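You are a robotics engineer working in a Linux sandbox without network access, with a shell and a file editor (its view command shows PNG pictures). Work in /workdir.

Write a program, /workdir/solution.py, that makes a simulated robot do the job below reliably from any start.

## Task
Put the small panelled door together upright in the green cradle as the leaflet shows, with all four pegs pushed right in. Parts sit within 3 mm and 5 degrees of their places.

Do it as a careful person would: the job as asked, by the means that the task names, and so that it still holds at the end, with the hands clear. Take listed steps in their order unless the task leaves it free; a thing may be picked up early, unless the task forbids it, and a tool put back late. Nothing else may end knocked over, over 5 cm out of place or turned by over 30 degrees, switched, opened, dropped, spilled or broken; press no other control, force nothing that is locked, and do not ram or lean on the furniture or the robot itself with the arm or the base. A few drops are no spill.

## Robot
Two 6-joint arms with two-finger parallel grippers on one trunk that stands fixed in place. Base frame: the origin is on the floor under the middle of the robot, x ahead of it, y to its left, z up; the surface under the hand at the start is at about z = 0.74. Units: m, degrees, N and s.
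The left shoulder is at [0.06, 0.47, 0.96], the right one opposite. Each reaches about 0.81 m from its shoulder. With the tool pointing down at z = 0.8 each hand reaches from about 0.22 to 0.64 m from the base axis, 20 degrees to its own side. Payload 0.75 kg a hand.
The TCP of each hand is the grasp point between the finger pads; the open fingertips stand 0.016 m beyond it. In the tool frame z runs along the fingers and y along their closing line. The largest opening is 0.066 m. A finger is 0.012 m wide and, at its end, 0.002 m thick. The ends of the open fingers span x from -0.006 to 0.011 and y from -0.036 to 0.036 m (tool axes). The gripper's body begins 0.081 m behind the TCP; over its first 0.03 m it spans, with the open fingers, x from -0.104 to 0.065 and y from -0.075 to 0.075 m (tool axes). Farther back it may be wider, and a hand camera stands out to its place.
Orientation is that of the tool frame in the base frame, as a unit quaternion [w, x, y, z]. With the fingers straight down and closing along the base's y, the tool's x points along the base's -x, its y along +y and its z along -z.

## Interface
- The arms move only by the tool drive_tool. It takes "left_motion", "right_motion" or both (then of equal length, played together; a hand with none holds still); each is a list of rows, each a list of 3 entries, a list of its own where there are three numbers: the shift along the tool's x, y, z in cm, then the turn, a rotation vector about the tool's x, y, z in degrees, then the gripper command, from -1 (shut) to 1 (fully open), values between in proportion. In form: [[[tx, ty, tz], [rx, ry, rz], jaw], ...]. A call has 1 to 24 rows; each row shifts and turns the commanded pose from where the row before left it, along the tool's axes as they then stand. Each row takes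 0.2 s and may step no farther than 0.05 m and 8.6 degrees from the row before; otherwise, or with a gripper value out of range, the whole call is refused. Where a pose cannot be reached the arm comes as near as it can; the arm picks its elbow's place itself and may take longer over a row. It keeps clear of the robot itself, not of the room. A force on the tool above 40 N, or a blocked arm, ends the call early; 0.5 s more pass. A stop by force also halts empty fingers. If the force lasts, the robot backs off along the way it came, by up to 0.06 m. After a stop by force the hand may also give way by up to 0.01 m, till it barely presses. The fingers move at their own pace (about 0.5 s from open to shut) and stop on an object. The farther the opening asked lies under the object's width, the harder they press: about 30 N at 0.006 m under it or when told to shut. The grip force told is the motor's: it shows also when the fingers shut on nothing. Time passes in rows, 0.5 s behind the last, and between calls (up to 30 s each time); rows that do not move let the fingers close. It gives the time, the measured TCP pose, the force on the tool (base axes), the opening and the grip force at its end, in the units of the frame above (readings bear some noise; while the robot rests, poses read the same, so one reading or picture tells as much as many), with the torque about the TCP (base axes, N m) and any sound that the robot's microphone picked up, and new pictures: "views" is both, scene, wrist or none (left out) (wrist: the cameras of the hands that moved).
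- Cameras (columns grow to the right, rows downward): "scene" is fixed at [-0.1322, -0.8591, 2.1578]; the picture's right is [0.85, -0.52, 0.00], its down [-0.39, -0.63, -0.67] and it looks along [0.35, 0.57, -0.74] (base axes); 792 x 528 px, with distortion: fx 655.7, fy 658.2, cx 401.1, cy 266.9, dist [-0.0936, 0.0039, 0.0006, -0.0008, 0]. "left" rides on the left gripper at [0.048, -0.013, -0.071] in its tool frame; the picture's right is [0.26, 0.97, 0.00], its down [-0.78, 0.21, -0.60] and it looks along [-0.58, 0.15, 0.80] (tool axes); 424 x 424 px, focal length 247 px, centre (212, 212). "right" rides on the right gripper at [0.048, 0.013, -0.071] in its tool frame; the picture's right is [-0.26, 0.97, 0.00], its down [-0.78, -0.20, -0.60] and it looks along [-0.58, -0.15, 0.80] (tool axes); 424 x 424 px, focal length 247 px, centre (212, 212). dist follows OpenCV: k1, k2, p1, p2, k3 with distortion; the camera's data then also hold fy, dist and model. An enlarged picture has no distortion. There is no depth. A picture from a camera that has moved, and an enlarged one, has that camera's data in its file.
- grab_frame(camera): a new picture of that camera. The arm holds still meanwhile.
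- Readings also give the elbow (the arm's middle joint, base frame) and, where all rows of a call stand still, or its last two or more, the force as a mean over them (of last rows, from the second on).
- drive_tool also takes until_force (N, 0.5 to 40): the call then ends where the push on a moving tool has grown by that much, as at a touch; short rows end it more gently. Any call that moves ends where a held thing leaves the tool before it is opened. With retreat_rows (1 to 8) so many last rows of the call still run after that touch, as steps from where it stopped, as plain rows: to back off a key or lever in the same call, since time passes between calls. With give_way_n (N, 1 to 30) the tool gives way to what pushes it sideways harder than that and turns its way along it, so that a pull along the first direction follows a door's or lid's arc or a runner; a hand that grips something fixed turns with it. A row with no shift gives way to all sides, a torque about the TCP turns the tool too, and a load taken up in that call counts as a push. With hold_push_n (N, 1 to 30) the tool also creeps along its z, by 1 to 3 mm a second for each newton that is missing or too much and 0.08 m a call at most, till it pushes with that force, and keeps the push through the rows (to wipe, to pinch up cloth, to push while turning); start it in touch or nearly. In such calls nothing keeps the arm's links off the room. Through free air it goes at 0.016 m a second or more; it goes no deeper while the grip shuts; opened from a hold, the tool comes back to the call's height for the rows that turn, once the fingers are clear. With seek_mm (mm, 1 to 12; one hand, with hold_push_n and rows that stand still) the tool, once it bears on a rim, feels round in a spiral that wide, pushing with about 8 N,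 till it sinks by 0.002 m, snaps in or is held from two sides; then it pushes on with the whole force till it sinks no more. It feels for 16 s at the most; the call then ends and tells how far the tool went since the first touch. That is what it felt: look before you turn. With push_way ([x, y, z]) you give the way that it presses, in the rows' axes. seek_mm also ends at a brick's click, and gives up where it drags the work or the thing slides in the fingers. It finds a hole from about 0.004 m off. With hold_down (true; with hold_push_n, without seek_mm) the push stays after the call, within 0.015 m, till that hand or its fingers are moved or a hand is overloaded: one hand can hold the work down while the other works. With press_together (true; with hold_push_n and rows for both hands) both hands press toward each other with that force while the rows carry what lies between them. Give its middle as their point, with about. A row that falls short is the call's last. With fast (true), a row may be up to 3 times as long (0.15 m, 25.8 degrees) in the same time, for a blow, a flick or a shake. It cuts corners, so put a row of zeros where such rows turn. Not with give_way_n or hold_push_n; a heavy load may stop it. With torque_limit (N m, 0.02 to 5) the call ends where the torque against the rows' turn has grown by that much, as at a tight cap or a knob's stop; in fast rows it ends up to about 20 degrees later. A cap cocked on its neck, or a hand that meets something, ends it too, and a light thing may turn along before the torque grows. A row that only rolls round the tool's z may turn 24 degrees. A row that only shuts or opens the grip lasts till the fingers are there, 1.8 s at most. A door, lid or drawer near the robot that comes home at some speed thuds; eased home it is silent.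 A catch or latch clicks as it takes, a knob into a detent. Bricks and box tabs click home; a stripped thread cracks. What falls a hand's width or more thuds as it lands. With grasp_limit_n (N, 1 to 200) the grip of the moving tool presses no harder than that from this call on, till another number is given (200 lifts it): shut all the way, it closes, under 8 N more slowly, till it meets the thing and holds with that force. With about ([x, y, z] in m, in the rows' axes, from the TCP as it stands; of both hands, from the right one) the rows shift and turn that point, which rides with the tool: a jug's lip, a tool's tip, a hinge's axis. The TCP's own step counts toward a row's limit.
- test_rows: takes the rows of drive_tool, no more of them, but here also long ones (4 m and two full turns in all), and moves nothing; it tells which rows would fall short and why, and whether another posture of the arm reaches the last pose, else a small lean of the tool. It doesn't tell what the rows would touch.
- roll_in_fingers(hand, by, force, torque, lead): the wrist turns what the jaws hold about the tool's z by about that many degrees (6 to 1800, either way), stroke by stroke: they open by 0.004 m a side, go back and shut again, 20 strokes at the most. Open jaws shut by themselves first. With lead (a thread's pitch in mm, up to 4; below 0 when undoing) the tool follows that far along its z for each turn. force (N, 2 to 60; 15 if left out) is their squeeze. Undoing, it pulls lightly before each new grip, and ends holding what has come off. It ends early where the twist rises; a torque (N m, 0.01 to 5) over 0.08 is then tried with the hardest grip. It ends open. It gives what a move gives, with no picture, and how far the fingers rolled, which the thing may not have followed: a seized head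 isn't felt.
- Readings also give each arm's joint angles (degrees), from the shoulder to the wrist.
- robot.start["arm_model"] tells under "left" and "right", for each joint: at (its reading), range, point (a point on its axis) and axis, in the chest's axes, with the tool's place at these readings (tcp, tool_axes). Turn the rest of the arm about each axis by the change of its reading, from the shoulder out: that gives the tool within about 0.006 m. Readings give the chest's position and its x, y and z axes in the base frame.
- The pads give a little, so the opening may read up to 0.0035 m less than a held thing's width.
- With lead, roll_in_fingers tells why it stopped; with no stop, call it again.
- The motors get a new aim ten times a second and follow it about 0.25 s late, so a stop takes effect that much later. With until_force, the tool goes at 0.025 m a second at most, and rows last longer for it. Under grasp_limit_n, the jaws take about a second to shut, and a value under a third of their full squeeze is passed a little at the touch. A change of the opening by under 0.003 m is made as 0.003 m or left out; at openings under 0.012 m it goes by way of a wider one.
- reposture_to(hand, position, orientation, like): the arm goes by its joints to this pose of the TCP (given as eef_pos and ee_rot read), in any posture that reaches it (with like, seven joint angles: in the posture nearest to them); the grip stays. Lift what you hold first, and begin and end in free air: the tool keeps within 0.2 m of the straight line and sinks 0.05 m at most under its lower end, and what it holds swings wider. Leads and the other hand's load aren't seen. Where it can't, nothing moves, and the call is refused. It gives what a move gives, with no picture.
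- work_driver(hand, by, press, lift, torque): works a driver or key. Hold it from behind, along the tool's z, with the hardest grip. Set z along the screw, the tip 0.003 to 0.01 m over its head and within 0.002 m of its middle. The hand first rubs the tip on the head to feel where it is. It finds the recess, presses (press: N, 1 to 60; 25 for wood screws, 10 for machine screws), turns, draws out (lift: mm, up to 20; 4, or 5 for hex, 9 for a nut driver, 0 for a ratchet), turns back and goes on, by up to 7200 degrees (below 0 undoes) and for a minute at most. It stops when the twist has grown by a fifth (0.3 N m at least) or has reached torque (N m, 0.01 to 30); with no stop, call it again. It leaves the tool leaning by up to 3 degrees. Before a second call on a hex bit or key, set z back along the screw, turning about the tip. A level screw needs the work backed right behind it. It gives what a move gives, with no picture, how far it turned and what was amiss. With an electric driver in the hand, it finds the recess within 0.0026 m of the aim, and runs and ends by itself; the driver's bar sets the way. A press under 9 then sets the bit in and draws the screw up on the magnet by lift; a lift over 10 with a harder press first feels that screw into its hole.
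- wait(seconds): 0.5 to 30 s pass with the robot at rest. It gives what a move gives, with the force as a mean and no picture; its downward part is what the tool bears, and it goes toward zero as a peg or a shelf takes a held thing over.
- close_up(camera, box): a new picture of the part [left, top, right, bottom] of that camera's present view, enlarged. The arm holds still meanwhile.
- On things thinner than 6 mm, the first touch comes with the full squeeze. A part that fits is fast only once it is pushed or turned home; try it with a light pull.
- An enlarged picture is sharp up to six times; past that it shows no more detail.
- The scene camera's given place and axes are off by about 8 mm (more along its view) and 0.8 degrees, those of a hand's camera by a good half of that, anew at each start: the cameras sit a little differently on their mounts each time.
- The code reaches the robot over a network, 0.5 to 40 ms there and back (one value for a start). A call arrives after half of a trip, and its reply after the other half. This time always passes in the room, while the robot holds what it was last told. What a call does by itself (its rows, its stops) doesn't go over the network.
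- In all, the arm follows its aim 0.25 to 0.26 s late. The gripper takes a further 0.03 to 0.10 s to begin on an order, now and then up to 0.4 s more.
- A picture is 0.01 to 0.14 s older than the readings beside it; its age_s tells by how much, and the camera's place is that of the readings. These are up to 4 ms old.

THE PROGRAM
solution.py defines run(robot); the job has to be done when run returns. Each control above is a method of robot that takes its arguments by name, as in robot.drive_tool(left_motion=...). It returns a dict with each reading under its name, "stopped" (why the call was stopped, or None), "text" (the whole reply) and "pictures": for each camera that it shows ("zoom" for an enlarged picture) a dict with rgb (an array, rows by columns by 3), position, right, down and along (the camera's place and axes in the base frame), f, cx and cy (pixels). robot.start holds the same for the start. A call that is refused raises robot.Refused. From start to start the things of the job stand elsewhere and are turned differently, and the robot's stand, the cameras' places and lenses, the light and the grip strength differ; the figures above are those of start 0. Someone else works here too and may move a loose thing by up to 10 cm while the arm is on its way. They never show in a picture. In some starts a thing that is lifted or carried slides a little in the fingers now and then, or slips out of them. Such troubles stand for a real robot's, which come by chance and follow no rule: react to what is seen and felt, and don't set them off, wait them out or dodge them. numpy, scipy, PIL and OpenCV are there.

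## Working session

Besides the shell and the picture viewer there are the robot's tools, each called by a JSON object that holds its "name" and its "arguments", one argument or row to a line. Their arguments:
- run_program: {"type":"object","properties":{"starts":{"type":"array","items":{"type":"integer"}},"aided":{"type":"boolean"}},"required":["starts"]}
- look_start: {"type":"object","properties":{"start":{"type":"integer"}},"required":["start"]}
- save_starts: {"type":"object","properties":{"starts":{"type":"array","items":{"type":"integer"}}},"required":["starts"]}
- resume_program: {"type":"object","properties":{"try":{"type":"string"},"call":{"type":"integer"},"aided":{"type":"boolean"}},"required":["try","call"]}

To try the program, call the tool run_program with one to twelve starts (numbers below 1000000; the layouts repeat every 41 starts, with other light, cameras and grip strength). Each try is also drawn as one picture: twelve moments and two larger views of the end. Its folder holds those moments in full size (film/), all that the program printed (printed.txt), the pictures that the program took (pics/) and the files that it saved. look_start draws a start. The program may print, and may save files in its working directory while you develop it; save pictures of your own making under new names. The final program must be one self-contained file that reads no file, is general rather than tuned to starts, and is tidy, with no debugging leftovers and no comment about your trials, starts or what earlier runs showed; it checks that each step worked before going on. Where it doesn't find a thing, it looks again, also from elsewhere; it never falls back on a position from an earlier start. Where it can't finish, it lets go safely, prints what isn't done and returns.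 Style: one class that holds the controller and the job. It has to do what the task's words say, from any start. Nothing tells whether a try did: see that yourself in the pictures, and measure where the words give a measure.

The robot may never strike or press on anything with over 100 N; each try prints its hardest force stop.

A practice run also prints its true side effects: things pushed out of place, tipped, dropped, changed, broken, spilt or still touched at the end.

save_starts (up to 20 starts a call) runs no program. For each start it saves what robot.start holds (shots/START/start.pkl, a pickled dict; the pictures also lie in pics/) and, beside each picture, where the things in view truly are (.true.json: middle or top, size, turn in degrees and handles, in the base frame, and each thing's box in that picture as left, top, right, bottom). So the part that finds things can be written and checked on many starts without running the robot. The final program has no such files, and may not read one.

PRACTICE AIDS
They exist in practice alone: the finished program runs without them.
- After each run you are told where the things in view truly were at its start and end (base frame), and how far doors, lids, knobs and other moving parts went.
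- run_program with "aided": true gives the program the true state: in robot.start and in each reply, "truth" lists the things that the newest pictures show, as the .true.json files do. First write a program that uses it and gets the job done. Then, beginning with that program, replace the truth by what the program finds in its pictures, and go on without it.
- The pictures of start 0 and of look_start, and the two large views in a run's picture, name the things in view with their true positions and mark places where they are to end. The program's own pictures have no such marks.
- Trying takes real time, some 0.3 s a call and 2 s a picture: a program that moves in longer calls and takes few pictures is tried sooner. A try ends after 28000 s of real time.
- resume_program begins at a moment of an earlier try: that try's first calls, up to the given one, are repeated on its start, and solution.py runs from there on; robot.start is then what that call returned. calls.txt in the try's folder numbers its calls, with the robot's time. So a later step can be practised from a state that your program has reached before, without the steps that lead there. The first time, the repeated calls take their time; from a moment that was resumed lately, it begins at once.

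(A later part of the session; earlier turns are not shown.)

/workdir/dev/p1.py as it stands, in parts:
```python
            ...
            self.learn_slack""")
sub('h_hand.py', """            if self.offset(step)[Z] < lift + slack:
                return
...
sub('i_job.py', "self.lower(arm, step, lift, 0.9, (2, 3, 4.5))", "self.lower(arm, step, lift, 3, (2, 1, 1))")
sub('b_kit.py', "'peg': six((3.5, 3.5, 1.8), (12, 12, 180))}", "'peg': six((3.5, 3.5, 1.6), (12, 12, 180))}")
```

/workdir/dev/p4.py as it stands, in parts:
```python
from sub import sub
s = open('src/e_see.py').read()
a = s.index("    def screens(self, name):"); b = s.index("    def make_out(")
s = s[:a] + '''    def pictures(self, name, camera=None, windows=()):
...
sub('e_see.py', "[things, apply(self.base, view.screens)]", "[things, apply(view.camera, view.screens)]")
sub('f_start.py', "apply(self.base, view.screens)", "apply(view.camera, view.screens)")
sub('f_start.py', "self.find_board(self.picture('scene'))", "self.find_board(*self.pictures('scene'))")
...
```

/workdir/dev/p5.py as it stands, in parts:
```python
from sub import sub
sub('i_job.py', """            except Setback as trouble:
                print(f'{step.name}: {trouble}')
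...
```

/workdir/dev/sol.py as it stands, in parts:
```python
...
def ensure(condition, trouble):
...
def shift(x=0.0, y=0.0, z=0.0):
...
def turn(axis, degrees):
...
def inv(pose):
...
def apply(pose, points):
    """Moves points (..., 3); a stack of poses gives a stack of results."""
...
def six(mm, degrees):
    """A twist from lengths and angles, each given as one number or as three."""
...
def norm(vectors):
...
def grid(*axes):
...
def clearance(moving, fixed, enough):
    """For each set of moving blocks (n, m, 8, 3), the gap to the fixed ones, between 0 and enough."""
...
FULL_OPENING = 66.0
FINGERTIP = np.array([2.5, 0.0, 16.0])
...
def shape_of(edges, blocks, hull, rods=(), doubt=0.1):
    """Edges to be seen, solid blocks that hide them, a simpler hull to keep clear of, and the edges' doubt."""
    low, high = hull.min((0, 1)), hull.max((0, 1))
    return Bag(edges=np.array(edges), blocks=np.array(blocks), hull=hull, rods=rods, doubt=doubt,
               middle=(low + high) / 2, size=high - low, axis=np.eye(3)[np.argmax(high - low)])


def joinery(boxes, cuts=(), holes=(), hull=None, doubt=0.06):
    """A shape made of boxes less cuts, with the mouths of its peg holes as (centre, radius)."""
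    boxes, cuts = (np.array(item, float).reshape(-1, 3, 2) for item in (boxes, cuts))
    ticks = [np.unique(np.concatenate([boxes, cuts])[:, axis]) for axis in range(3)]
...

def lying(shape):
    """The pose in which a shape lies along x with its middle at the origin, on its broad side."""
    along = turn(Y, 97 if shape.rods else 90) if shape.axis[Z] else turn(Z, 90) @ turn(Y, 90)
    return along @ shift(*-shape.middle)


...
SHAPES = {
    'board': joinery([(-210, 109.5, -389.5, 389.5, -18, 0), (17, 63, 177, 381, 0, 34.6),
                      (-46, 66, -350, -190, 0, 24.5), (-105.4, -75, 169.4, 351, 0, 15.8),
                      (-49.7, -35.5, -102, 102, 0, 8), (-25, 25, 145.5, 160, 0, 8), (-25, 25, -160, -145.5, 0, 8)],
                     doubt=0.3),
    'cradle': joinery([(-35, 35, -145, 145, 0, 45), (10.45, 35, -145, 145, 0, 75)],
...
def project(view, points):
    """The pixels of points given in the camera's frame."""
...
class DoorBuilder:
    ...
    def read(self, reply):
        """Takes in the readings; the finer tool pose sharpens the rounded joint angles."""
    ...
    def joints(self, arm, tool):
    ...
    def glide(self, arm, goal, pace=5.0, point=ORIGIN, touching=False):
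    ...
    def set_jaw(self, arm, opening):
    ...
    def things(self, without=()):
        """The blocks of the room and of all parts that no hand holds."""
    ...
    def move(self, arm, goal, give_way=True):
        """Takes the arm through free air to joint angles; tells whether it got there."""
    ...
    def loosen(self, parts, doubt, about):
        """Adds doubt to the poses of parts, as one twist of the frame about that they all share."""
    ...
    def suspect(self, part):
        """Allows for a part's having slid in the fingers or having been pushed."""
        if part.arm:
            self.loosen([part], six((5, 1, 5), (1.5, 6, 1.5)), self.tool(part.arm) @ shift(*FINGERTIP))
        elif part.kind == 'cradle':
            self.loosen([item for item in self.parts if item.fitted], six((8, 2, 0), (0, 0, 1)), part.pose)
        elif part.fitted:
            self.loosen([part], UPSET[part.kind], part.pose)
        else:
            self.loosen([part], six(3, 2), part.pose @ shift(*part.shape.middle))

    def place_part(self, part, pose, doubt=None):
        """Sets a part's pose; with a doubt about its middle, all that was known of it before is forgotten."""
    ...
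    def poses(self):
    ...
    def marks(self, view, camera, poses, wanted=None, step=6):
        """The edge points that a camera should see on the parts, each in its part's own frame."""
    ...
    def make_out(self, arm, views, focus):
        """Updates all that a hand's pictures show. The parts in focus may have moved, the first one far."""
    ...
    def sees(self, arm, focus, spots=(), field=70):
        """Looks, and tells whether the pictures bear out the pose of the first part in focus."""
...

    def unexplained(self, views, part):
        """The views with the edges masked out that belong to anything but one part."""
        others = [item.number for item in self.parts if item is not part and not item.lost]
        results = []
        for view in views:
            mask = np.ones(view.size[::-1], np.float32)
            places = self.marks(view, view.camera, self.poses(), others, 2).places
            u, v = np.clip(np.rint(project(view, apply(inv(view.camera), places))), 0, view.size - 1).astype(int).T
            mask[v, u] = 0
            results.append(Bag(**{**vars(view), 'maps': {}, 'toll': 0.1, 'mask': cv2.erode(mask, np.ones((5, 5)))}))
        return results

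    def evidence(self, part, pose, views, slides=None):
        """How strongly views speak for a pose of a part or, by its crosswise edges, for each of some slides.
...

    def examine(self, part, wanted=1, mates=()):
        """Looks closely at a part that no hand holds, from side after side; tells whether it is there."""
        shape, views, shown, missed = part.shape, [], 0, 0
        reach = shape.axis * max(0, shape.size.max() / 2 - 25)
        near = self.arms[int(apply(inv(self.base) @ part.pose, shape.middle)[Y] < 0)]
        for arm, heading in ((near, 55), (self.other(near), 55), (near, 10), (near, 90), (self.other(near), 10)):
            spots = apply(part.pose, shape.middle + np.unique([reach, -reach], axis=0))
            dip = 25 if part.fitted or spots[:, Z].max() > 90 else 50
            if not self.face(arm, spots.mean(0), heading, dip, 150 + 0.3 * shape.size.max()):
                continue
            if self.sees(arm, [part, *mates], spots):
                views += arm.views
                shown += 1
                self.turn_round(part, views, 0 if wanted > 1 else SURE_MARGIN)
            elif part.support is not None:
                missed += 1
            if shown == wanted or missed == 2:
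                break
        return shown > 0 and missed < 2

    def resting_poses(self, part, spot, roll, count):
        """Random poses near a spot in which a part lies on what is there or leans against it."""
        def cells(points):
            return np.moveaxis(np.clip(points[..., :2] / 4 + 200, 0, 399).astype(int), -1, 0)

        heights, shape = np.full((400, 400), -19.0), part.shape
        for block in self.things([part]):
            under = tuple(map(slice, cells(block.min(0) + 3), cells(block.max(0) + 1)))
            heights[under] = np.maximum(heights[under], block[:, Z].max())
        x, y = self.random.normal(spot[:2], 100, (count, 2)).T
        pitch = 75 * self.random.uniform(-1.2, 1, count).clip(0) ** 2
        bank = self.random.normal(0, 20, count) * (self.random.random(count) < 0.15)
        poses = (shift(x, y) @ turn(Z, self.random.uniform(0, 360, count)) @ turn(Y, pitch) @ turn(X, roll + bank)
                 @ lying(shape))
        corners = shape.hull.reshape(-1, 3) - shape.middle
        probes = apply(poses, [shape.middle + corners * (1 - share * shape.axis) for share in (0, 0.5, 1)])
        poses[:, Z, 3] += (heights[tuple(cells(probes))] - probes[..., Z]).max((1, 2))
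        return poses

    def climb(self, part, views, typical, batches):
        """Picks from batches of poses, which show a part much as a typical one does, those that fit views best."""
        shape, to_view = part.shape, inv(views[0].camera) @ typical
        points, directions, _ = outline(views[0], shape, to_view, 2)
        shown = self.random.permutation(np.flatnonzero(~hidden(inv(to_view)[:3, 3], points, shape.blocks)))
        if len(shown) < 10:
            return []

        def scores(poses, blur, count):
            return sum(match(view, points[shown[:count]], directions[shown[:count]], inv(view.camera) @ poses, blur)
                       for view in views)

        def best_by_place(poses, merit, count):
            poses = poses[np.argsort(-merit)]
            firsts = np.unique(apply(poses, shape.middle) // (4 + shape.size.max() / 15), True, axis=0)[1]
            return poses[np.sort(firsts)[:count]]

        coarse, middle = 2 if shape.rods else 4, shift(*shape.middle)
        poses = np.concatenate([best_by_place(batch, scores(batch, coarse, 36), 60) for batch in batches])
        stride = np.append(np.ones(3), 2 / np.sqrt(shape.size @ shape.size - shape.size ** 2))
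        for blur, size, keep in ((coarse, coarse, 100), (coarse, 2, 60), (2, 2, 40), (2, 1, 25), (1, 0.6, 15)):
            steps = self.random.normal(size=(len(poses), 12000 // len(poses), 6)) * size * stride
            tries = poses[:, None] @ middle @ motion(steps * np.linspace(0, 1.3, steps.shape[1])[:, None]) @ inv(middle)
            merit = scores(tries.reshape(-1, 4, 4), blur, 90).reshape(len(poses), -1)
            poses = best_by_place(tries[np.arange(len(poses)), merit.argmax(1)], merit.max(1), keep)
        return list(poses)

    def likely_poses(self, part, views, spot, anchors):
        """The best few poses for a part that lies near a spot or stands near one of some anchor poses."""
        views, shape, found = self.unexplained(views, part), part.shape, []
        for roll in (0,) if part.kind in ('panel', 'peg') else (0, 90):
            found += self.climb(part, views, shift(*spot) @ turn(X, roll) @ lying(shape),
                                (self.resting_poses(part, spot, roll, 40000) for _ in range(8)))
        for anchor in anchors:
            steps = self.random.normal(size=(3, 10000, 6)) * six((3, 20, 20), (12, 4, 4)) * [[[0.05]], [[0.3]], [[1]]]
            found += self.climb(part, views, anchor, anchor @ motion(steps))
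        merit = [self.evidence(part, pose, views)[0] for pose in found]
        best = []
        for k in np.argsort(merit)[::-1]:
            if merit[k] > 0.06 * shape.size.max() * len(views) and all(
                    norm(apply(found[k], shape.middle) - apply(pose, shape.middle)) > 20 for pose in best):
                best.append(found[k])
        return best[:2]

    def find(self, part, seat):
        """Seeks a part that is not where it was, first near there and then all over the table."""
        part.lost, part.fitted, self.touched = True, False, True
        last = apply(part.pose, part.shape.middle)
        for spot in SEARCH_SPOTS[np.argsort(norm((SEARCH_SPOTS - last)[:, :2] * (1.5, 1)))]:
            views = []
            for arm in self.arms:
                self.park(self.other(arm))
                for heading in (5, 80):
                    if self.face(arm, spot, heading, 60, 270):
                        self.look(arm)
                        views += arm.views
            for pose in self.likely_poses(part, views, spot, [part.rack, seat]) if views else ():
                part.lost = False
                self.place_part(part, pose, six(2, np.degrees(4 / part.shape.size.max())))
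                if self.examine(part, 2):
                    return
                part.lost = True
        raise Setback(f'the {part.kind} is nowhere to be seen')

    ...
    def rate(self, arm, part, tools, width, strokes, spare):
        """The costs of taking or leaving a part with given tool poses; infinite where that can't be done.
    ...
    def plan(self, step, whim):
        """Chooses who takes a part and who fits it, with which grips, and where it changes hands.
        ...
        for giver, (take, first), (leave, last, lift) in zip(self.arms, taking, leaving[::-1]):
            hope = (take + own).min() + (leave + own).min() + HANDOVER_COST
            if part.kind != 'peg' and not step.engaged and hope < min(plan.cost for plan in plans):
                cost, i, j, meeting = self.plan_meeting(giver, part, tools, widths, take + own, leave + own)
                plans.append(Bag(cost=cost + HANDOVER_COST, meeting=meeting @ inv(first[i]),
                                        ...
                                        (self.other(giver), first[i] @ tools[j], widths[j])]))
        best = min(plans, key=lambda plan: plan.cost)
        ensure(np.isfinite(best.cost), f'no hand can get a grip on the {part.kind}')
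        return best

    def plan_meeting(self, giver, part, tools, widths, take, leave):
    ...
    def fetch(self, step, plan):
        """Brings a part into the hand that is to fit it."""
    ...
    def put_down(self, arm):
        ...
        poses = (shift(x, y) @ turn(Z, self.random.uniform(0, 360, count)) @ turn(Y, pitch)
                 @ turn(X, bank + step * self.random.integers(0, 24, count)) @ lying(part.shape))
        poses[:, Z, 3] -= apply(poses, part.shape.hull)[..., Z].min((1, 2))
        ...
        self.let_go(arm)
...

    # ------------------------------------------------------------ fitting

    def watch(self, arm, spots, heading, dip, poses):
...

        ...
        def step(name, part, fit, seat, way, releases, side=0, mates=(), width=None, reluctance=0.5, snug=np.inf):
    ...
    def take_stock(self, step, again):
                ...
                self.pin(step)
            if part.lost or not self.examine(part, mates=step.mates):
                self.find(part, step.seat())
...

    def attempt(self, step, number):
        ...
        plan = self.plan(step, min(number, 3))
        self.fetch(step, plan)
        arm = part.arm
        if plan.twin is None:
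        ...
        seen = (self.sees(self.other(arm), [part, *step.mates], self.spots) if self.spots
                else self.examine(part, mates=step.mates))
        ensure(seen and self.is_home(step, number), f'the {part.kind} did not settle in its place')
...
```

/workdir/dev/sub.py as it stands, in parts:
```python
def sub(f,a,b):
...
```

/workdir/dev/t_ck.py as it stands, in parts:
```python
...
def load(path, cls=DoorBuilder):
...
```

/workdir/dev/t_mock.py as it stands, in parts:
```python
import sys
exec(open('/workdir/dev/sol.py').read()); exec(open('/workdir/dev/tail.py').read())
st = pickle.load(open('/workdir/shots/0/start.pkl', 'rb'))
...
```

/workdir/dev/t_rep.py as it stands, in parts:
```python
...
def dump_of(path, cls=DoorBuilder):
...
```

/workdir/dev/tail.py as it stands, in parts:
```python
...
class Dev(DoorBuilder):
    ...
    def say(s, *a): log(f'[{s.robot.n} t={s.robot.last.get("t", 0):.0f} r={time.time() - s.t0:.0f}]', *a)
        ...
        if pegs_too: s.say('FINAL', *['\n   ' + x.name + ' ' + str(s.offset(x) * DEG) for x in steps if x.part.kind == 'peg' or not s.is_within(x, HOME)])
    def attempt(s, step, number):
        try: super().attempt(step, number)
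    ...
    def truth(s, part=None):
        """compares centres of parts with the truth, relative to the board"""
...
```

View /workdir/m.png

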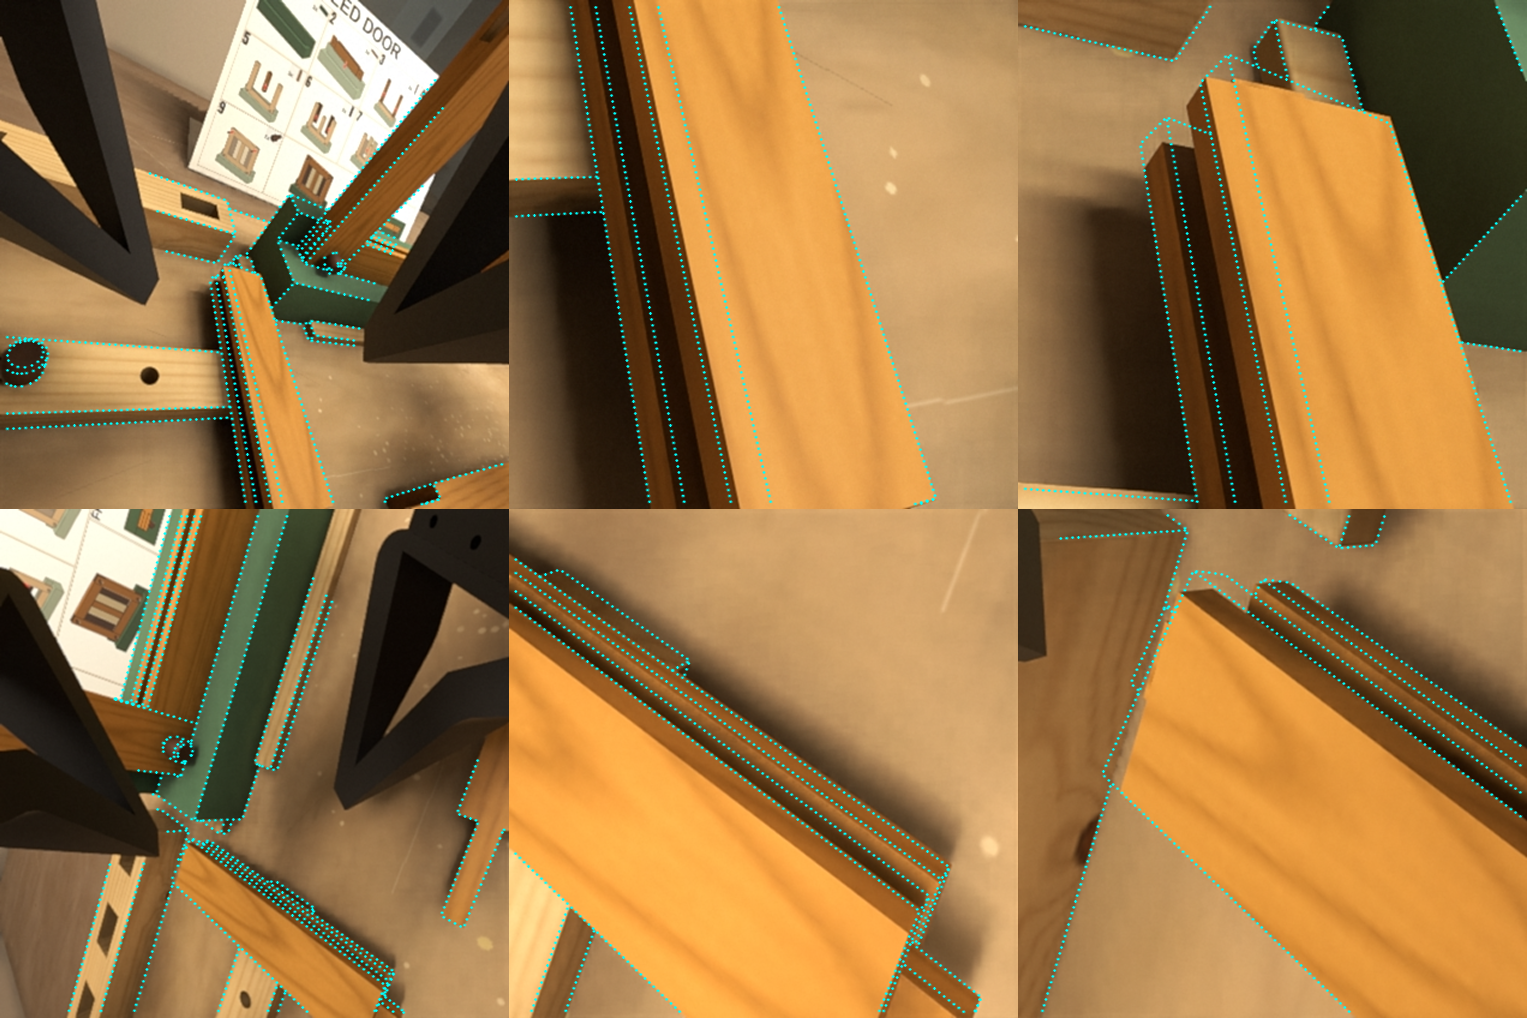

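```bash
cd /workdir/dev; cat > p6.py <<'EOF'
from sub import sub
sub('b_kit.py', '''    """Edges to be seen, solid blocks that hide them, a simpler hull to keep clear of, and the edges' doubt."""
    low, high = hull.min((0, 1)), hull.max((0, 1))
    return Bag(edges=np.array(edges), blocks=np.array(blocks), hull=hull, rods=rods, doubt=doubt,
               middle=(low + high) / 2, size=high - low, axis=np.eye(3)[np.argmax(high - low)])
''', '''    """Edges to be seen, solid blocks that hide them, a simpler hull to keep clear of, and the edges' doubt.

    Each entry of the stride, taken as a twist about the middle, moves the shape's corners by 1 mm.
    """
    low, size = hull.min((0, 1)), np.ptp(hull, (0, 1))
    return Bag(edges=np.array(edges), blocks=np.array(blocks), hull=hull, rods=rods, doubt=doubt, size=size,
               middle=low + size / 2, axis=np.eye(3)[np.argmax(size)],
               stride=np.append(np.ones(3), 2 / np.sqrt(size @ size - size ** 2)))
''')
sub('b_kit.py', '''def lying(shape):
    """The pose in which a shape lies along x with its middle at the origin, on its broad side."""
    along = turn(Y, 97 if shape.rods else 90) if shape.axis[Z] else turn(Z, 90) @ turn(Y, 90)
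    return along @ shift(*-shape.middle)
''', '''def stances(kind):
    """The poses in which a part may rest, with its middle at the origin; first on its broad side along x."""
    flat, across = turn(Y, 90), turn(Z, 90)
    ways = ([turn(Y, 97), np.eye(4), turn(Y, 180)] if kind == 'peg' else [flat] if kind == 'panel' else
            [across @ flat, across] if 'rail' in kind else [flat, flat @ across, np.eye(4)])
    return np.array(ways) @ shift(*-SHAPES[kind].middle)
''')
sub('h_hand.py', "@ lying(part.shape))", "@ stances(part.kind)[0])")
sub('e_see.py', "self.loosen([part], six(3, 2), part.pose @ shift(*part.shape.middle))", "self.loosen([part], 3 * part.shape.stride, part.pose @ shift(*part.shape.middle))")
sub('e_see.py', '''    def unexplained(self, views, part):
        """The views with the edges masked out that belong to anything but one part."""''', '''    def unexplained(self, views, part, toll=0.1):
        """The views with the edges masked out that belong to anything but one part."""''')
sub('e_see.py', "'toll': 0.1,", "'toll': toll,")
sub('f_start.py', '''    def examine(self, part, wanted=1, mates=()):
        """Looks closely at a part that no hand holds, from side after side; tells whether it is there."""
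''', '''    def examine(self, part, mates=(), wanted=1):
        """Looks closely at a part that no hand holds, until wanted sides show it; tells whether it is there."""
''')
sub('f_start.py', """            if self.sees(arm, [part, *mates], spots):
""", """            if self.sees(arm, [part, *mates], spots) and (
                    part.fitted or self.evidence(part, part.pose, self.unexplained(arm.views, part, 0.3))[0] > 0):
""")
sub('f_start.py', "def resting_poses(self, part, spot, roll, count):", "def resting_poses(self, part, spot, stance, count):")
sub('f_start.py', """        poses = (shift(x, y) @ turn(Z, self.random.uniform(0, 360, count)) @ turn(Y, pitch) @ turn(X, roll + bank)
                 @ lying(shape))
""", """        poses = shift(x, y) @ turn(Z, self.random.uniform(0, 360, count)) @ turn(Y, pitch) @ turn(X, bank) @ stance
""")
sub('f_start.py', """        stride = np.append(np.ones(3), 2 / np.sqrt(shape.size @ shape.size - shape.size ** 2))
""", "")
sub('f_start.py', "* size * stride", "* size * shape.stride")
sub('f_start.py', """        for roll in (0,) if part.kind in ('panel', 'peg') else (0, 90):
            found += self.climb(part, views, shift(*spot) @ turn(X, roll) @ lying(shape),
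                                (self.resting_poses(part, spot, roll, 40000) for _ in range(8)))
""", """        for stance in stances(part.kind):
            found += self.climb(part, views, shift(*spot) @ stance,
                                (self.resting_poses(part, spot, stance, 40000) for _ in range(8)))
""")
sub('f_start.py', "return best[:2]", "return best[:3]")
sub('f_start.py', """                self.place_part(part, pose, six(2, np.degrees(4 / part.shape.size.max())))
                if self.examine(part, 2):
""", """                self.place_part(part, pose, 2 * part.shape.stride)
                if self.examine(part, wanted=2):
""")
sub('i_job.py', "not self.examine(part, mates=step.mates)", "not self.examine(part, step.mates)")
sub('i_job.py', "else self.examine(part, mates=step.mates))", "else self.examine(part, step.mates))")
sub('g_plan.py', """        best = min(plans, key=lambda plan: plan.cost)
        ensure(np.isfinite(best.cost), f'no hand can get a grip on the {part.kind}')
        return best
""", """        return min(plans, key=lambda plan: plan.cost)
""")
sub('i_job.py', """        self.fetch(step, plan)
""", """        if np.isinf(plan.cost) and not step.engaged:
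            self.drag(part)
        ensure(np.isfinite(plan.cost), f'no hand can get a grip on the {part.kind}')
        self.fetch(step, plan)
""")
sub('h_hand.py', """    # ------------------------------------------------------------ fitting
""", '''    def drag(self, part):
        """Draws a loose part toward open space, with shut fingertips pressed on its top."""
        shape, fixed = part.shape, self.things([part])
        hull, middle = apply(part.pose, shape.hull), apply(part.pose, shape.middle)
        ways = apply(turn(Z, self.random.uniform(0, 360, 60)), (18, 0, 0))
        gaps = clearance(hull + ways[:, None, None], fixed[fixed[..., Z].max(1) > hull[..., Z].min() + 3], 15)
        way = ways[np.argmax(gaps - norm((middle + ways - (-110, 0, 0)) * (1, 0.3, 0)) / 5)]
        top = apply(part.pose, shape.middle + (shape.hull - shape.middle) * (1 - shape.axis))[..., Z].max()
        spin, lean = grid(np.arange(0, 360, 15), (-25, -10, 0, 10, 25))
        tools = shift(*middle[:2], top - 4) @ turn(Z, spin) @ turn(Y, 180 + lean) @ shift(*-FINGERTIP)
        costs = np.array([self.rate(arm, part, shift(z=6) @ tools, 0, [shift(*way)], 0) for arm in self.arms])
        number, k = np.unravel_index(np.argmin(costs + abs(lean) / 20), costs.shape)
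        arm = self.arms[number]
        ensure(np.isfinite(costs[number, k]) and self.move(arm, self.joints(arm, tools[k] @ shift(z=-60))),
               f'the {part.kind} is out of reach')
        self.set_jaw(arm, 0)
        for goal in (tools[k], shift(*way) @ tools[k], shift(*way) @ tools[k] @ shift(z=-60)):
            self.glide(arm, goal, 3, touching=True)
        self.set_jaw(arm, FULL_OPENING)
        self.place_part(part, shift(*0.7 * way) @ part.pose, 5 * shape.stride)

    # ------------------------------------------------------------ fitting
''')
sub('/workdir/dev/tail.py', """    def attempt(s, step, number):""", """    def drag(s, part):
        s.say('DRAG', part.kind, s.truth(part)); super().drag(part); s.say('DRAGGED', s.truth(part))
    def attempt(s, step, number):""")
EOF
python3 p6.py; cat src/*.py > sol.py; grep -n "lying(" src/*.py; cat > t_ver2.py <<'EOF'
exec(open('/workdir/dev/t_rep.py').read().split("if __name__")[0])
import collections
ix = pickle.load(open('ix.pk', 'rb')); res = collections.defaultdict(list)
for f, name, ctx, kind, state, n in ix:
    if state == 'loose':
        d, arm, views, focus, _ = dump_of(f); p = focus[0]
        d.make_out(arm, views, focus); un = d.unexplained(views, p)
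        e = d.evidence(p, p.pose, un)[0]; cnt = 0
        for v in un:
            m = d.marks(v, v.camera, d.poses(), [p.number], 3)
            cnt += len(np.unique(project(v, apply(inv(v.camera), m.places)) // 4, axis=0))
        res[kind].append((round(e / max(cnt, 1), 2), round(float(p.support or 0), 2), round(d.evidence(p, p.pose, d.unexplained(views, p, 0.3))[0]), f[14:-3]))
for k, v in res.items(): print(k, len(v), [(float(a), b, c, f) for a, b, c, f in sorted(v)[:5]], np.median([x[0] for x in v]))
EOF
python3 t_ver2.py
```

```text
bottom rail 13 [(0.65, 0.92, 387, '028_start17/fit0048'), (0.65, 0.93, 383, '028_start19/fit0049'), (0.67, 0.85, 454, '028_start45/fit0047'), (0.68, 0.9, 413, '028_start16/fit0048'), (0.68, 0.96, 614, '028_start18/fit0083')] 0.69
stile 20 [(0.52, 0.61, 77, '028_start14/fit0170'), (0.55, 0.77, 195, '028_start19/fit0146'), (0.56, 0.83, 234, '028_start46/fit0140'), (0.61, 0.89, 266, '028_start18/fit0216'), (0.66, 0.81, 231, '028_start45/fit0168')] 0.69
peg 40 [(-0.07, 0.36, -67, '028_start14/fit0258'), (-0.06, 0.26, -57, '028_start14/fit0252'), (0.3, 0.69, 21, '028_start14/fit0273'), (0.31, 0.84, 22, '028_start14/fit0278'), (0.5, 0.74, 48, '028_start46/fit0611')] 0.54
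muntin 9 [(0.65, 0.86, 122, '028_start16/fit0260'), (0.7, 0.92, 191, '028_start45/fit0288'), (0.7, 0.94, 135, '028_start18/fit0341'), (0.7, 0.95, 120, '028_start17/fit0248'), (0.7, 0.97, 124, '028_start14/fit0318')] 0.7
panel 41 [(0.42, 0.69, 86, '028_start18/fit0544'), (0.44, 0.71, 96, '028_start17/fit0390'), (0.46, 0.73, 108, '028_start19/fit0588'), (0.48, 0.84, 129, '028_start7/fit0374'), (0.48, 0.9, 111, '028_start18/fit0551')] 0.61
top rail 32 [(-0.08, 0.0, -220, '028_start16/fit0614'), (-0.08, 0.0, -177, '028_start16/fit0597'), (-0.08, 0.0, -144, '028_start16/fit0610'), (-0.08, 0.0, -111, '028_start16/fit0593'), (-0.08, 0.97, -149, '028_start7/fit0581')] 0.07
```

```bash
cd /workdir/dev; ls; wc -l src/*; cat mk.sh; cat go.sh
```

```text
ba.pk
ba.py
base.py
cal.pk
cal1.py
cal1.txt
cal2.py
cal3.py
claims
e1.py
e2.py
e3.py
e4.py
e5.py
e6.py
e7.py
e8.py
fb.py
g1.txt
g2.txt
go.sh
he.pk
ix.pk
kin.py
lib0.py
look.py
m1.txt
m2.txt
mk.sh
model0.py
mont.py
p1.py
p2.py
p3.py
p4.py
p5.py
p6.py
params.pk
r1.py
r10.py
r2.py
r3.py
r4.py
r5.py
r6.py
r7.py
r8.py
r9.py
scan.py
sol.py
src
src_025
src_028
stack.py
sub.py
t1.py
t2.py
t3.py
t_16.py
t_board.py
t_ck.py
t_find.py
t_find2.py
t_fit.py
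t_fit2.py
t_flip.py
t_gam.py
t_mock.py
t_off.py
t_p.py
t_peg.py
t_pegfit.py
t_plan.py
t_rep.py
t_route.py
t_route2.py
t_s3.py
t_slack.py
t_slack2.py
t_slack3.py
t_stile.py
t_sup.py
t_ver.py
t_ver2.py
tail.py
vis0.py
x1.py
x2.py
x3.py
x4.py
x5.py
x6.py
x7.py
x8.py
   223 src/a_geo.py
   159 src/b_kit.py
   123 src/c_vis.py
   340 src/d_ctl.py
   328 src/e_see.py
   184 src/f_start.py
   148 src/g_plan.py
   236 src/h_hand.py
   334 src/i_job.py
  2075 total
#!/bin/bash
cd /workdir/dev
cat src/*.py > sol.py
if [ -n "$1" ]; then cat sol.py tail.py $1.py > ../solution.py; else cp sol.py ../solution.py; fi
python3 -c "import ast;ast.parse(open('../solution.py').read())"; wc -l sol.py
#!/bin/bash
# go.sh xN checkpoint first last
cd /workdir/dev; ./mk.sh $1
echo "CK, FIRST, LAST = '/workdir/runs/$2', $3, $4" >> ../solution.py
```

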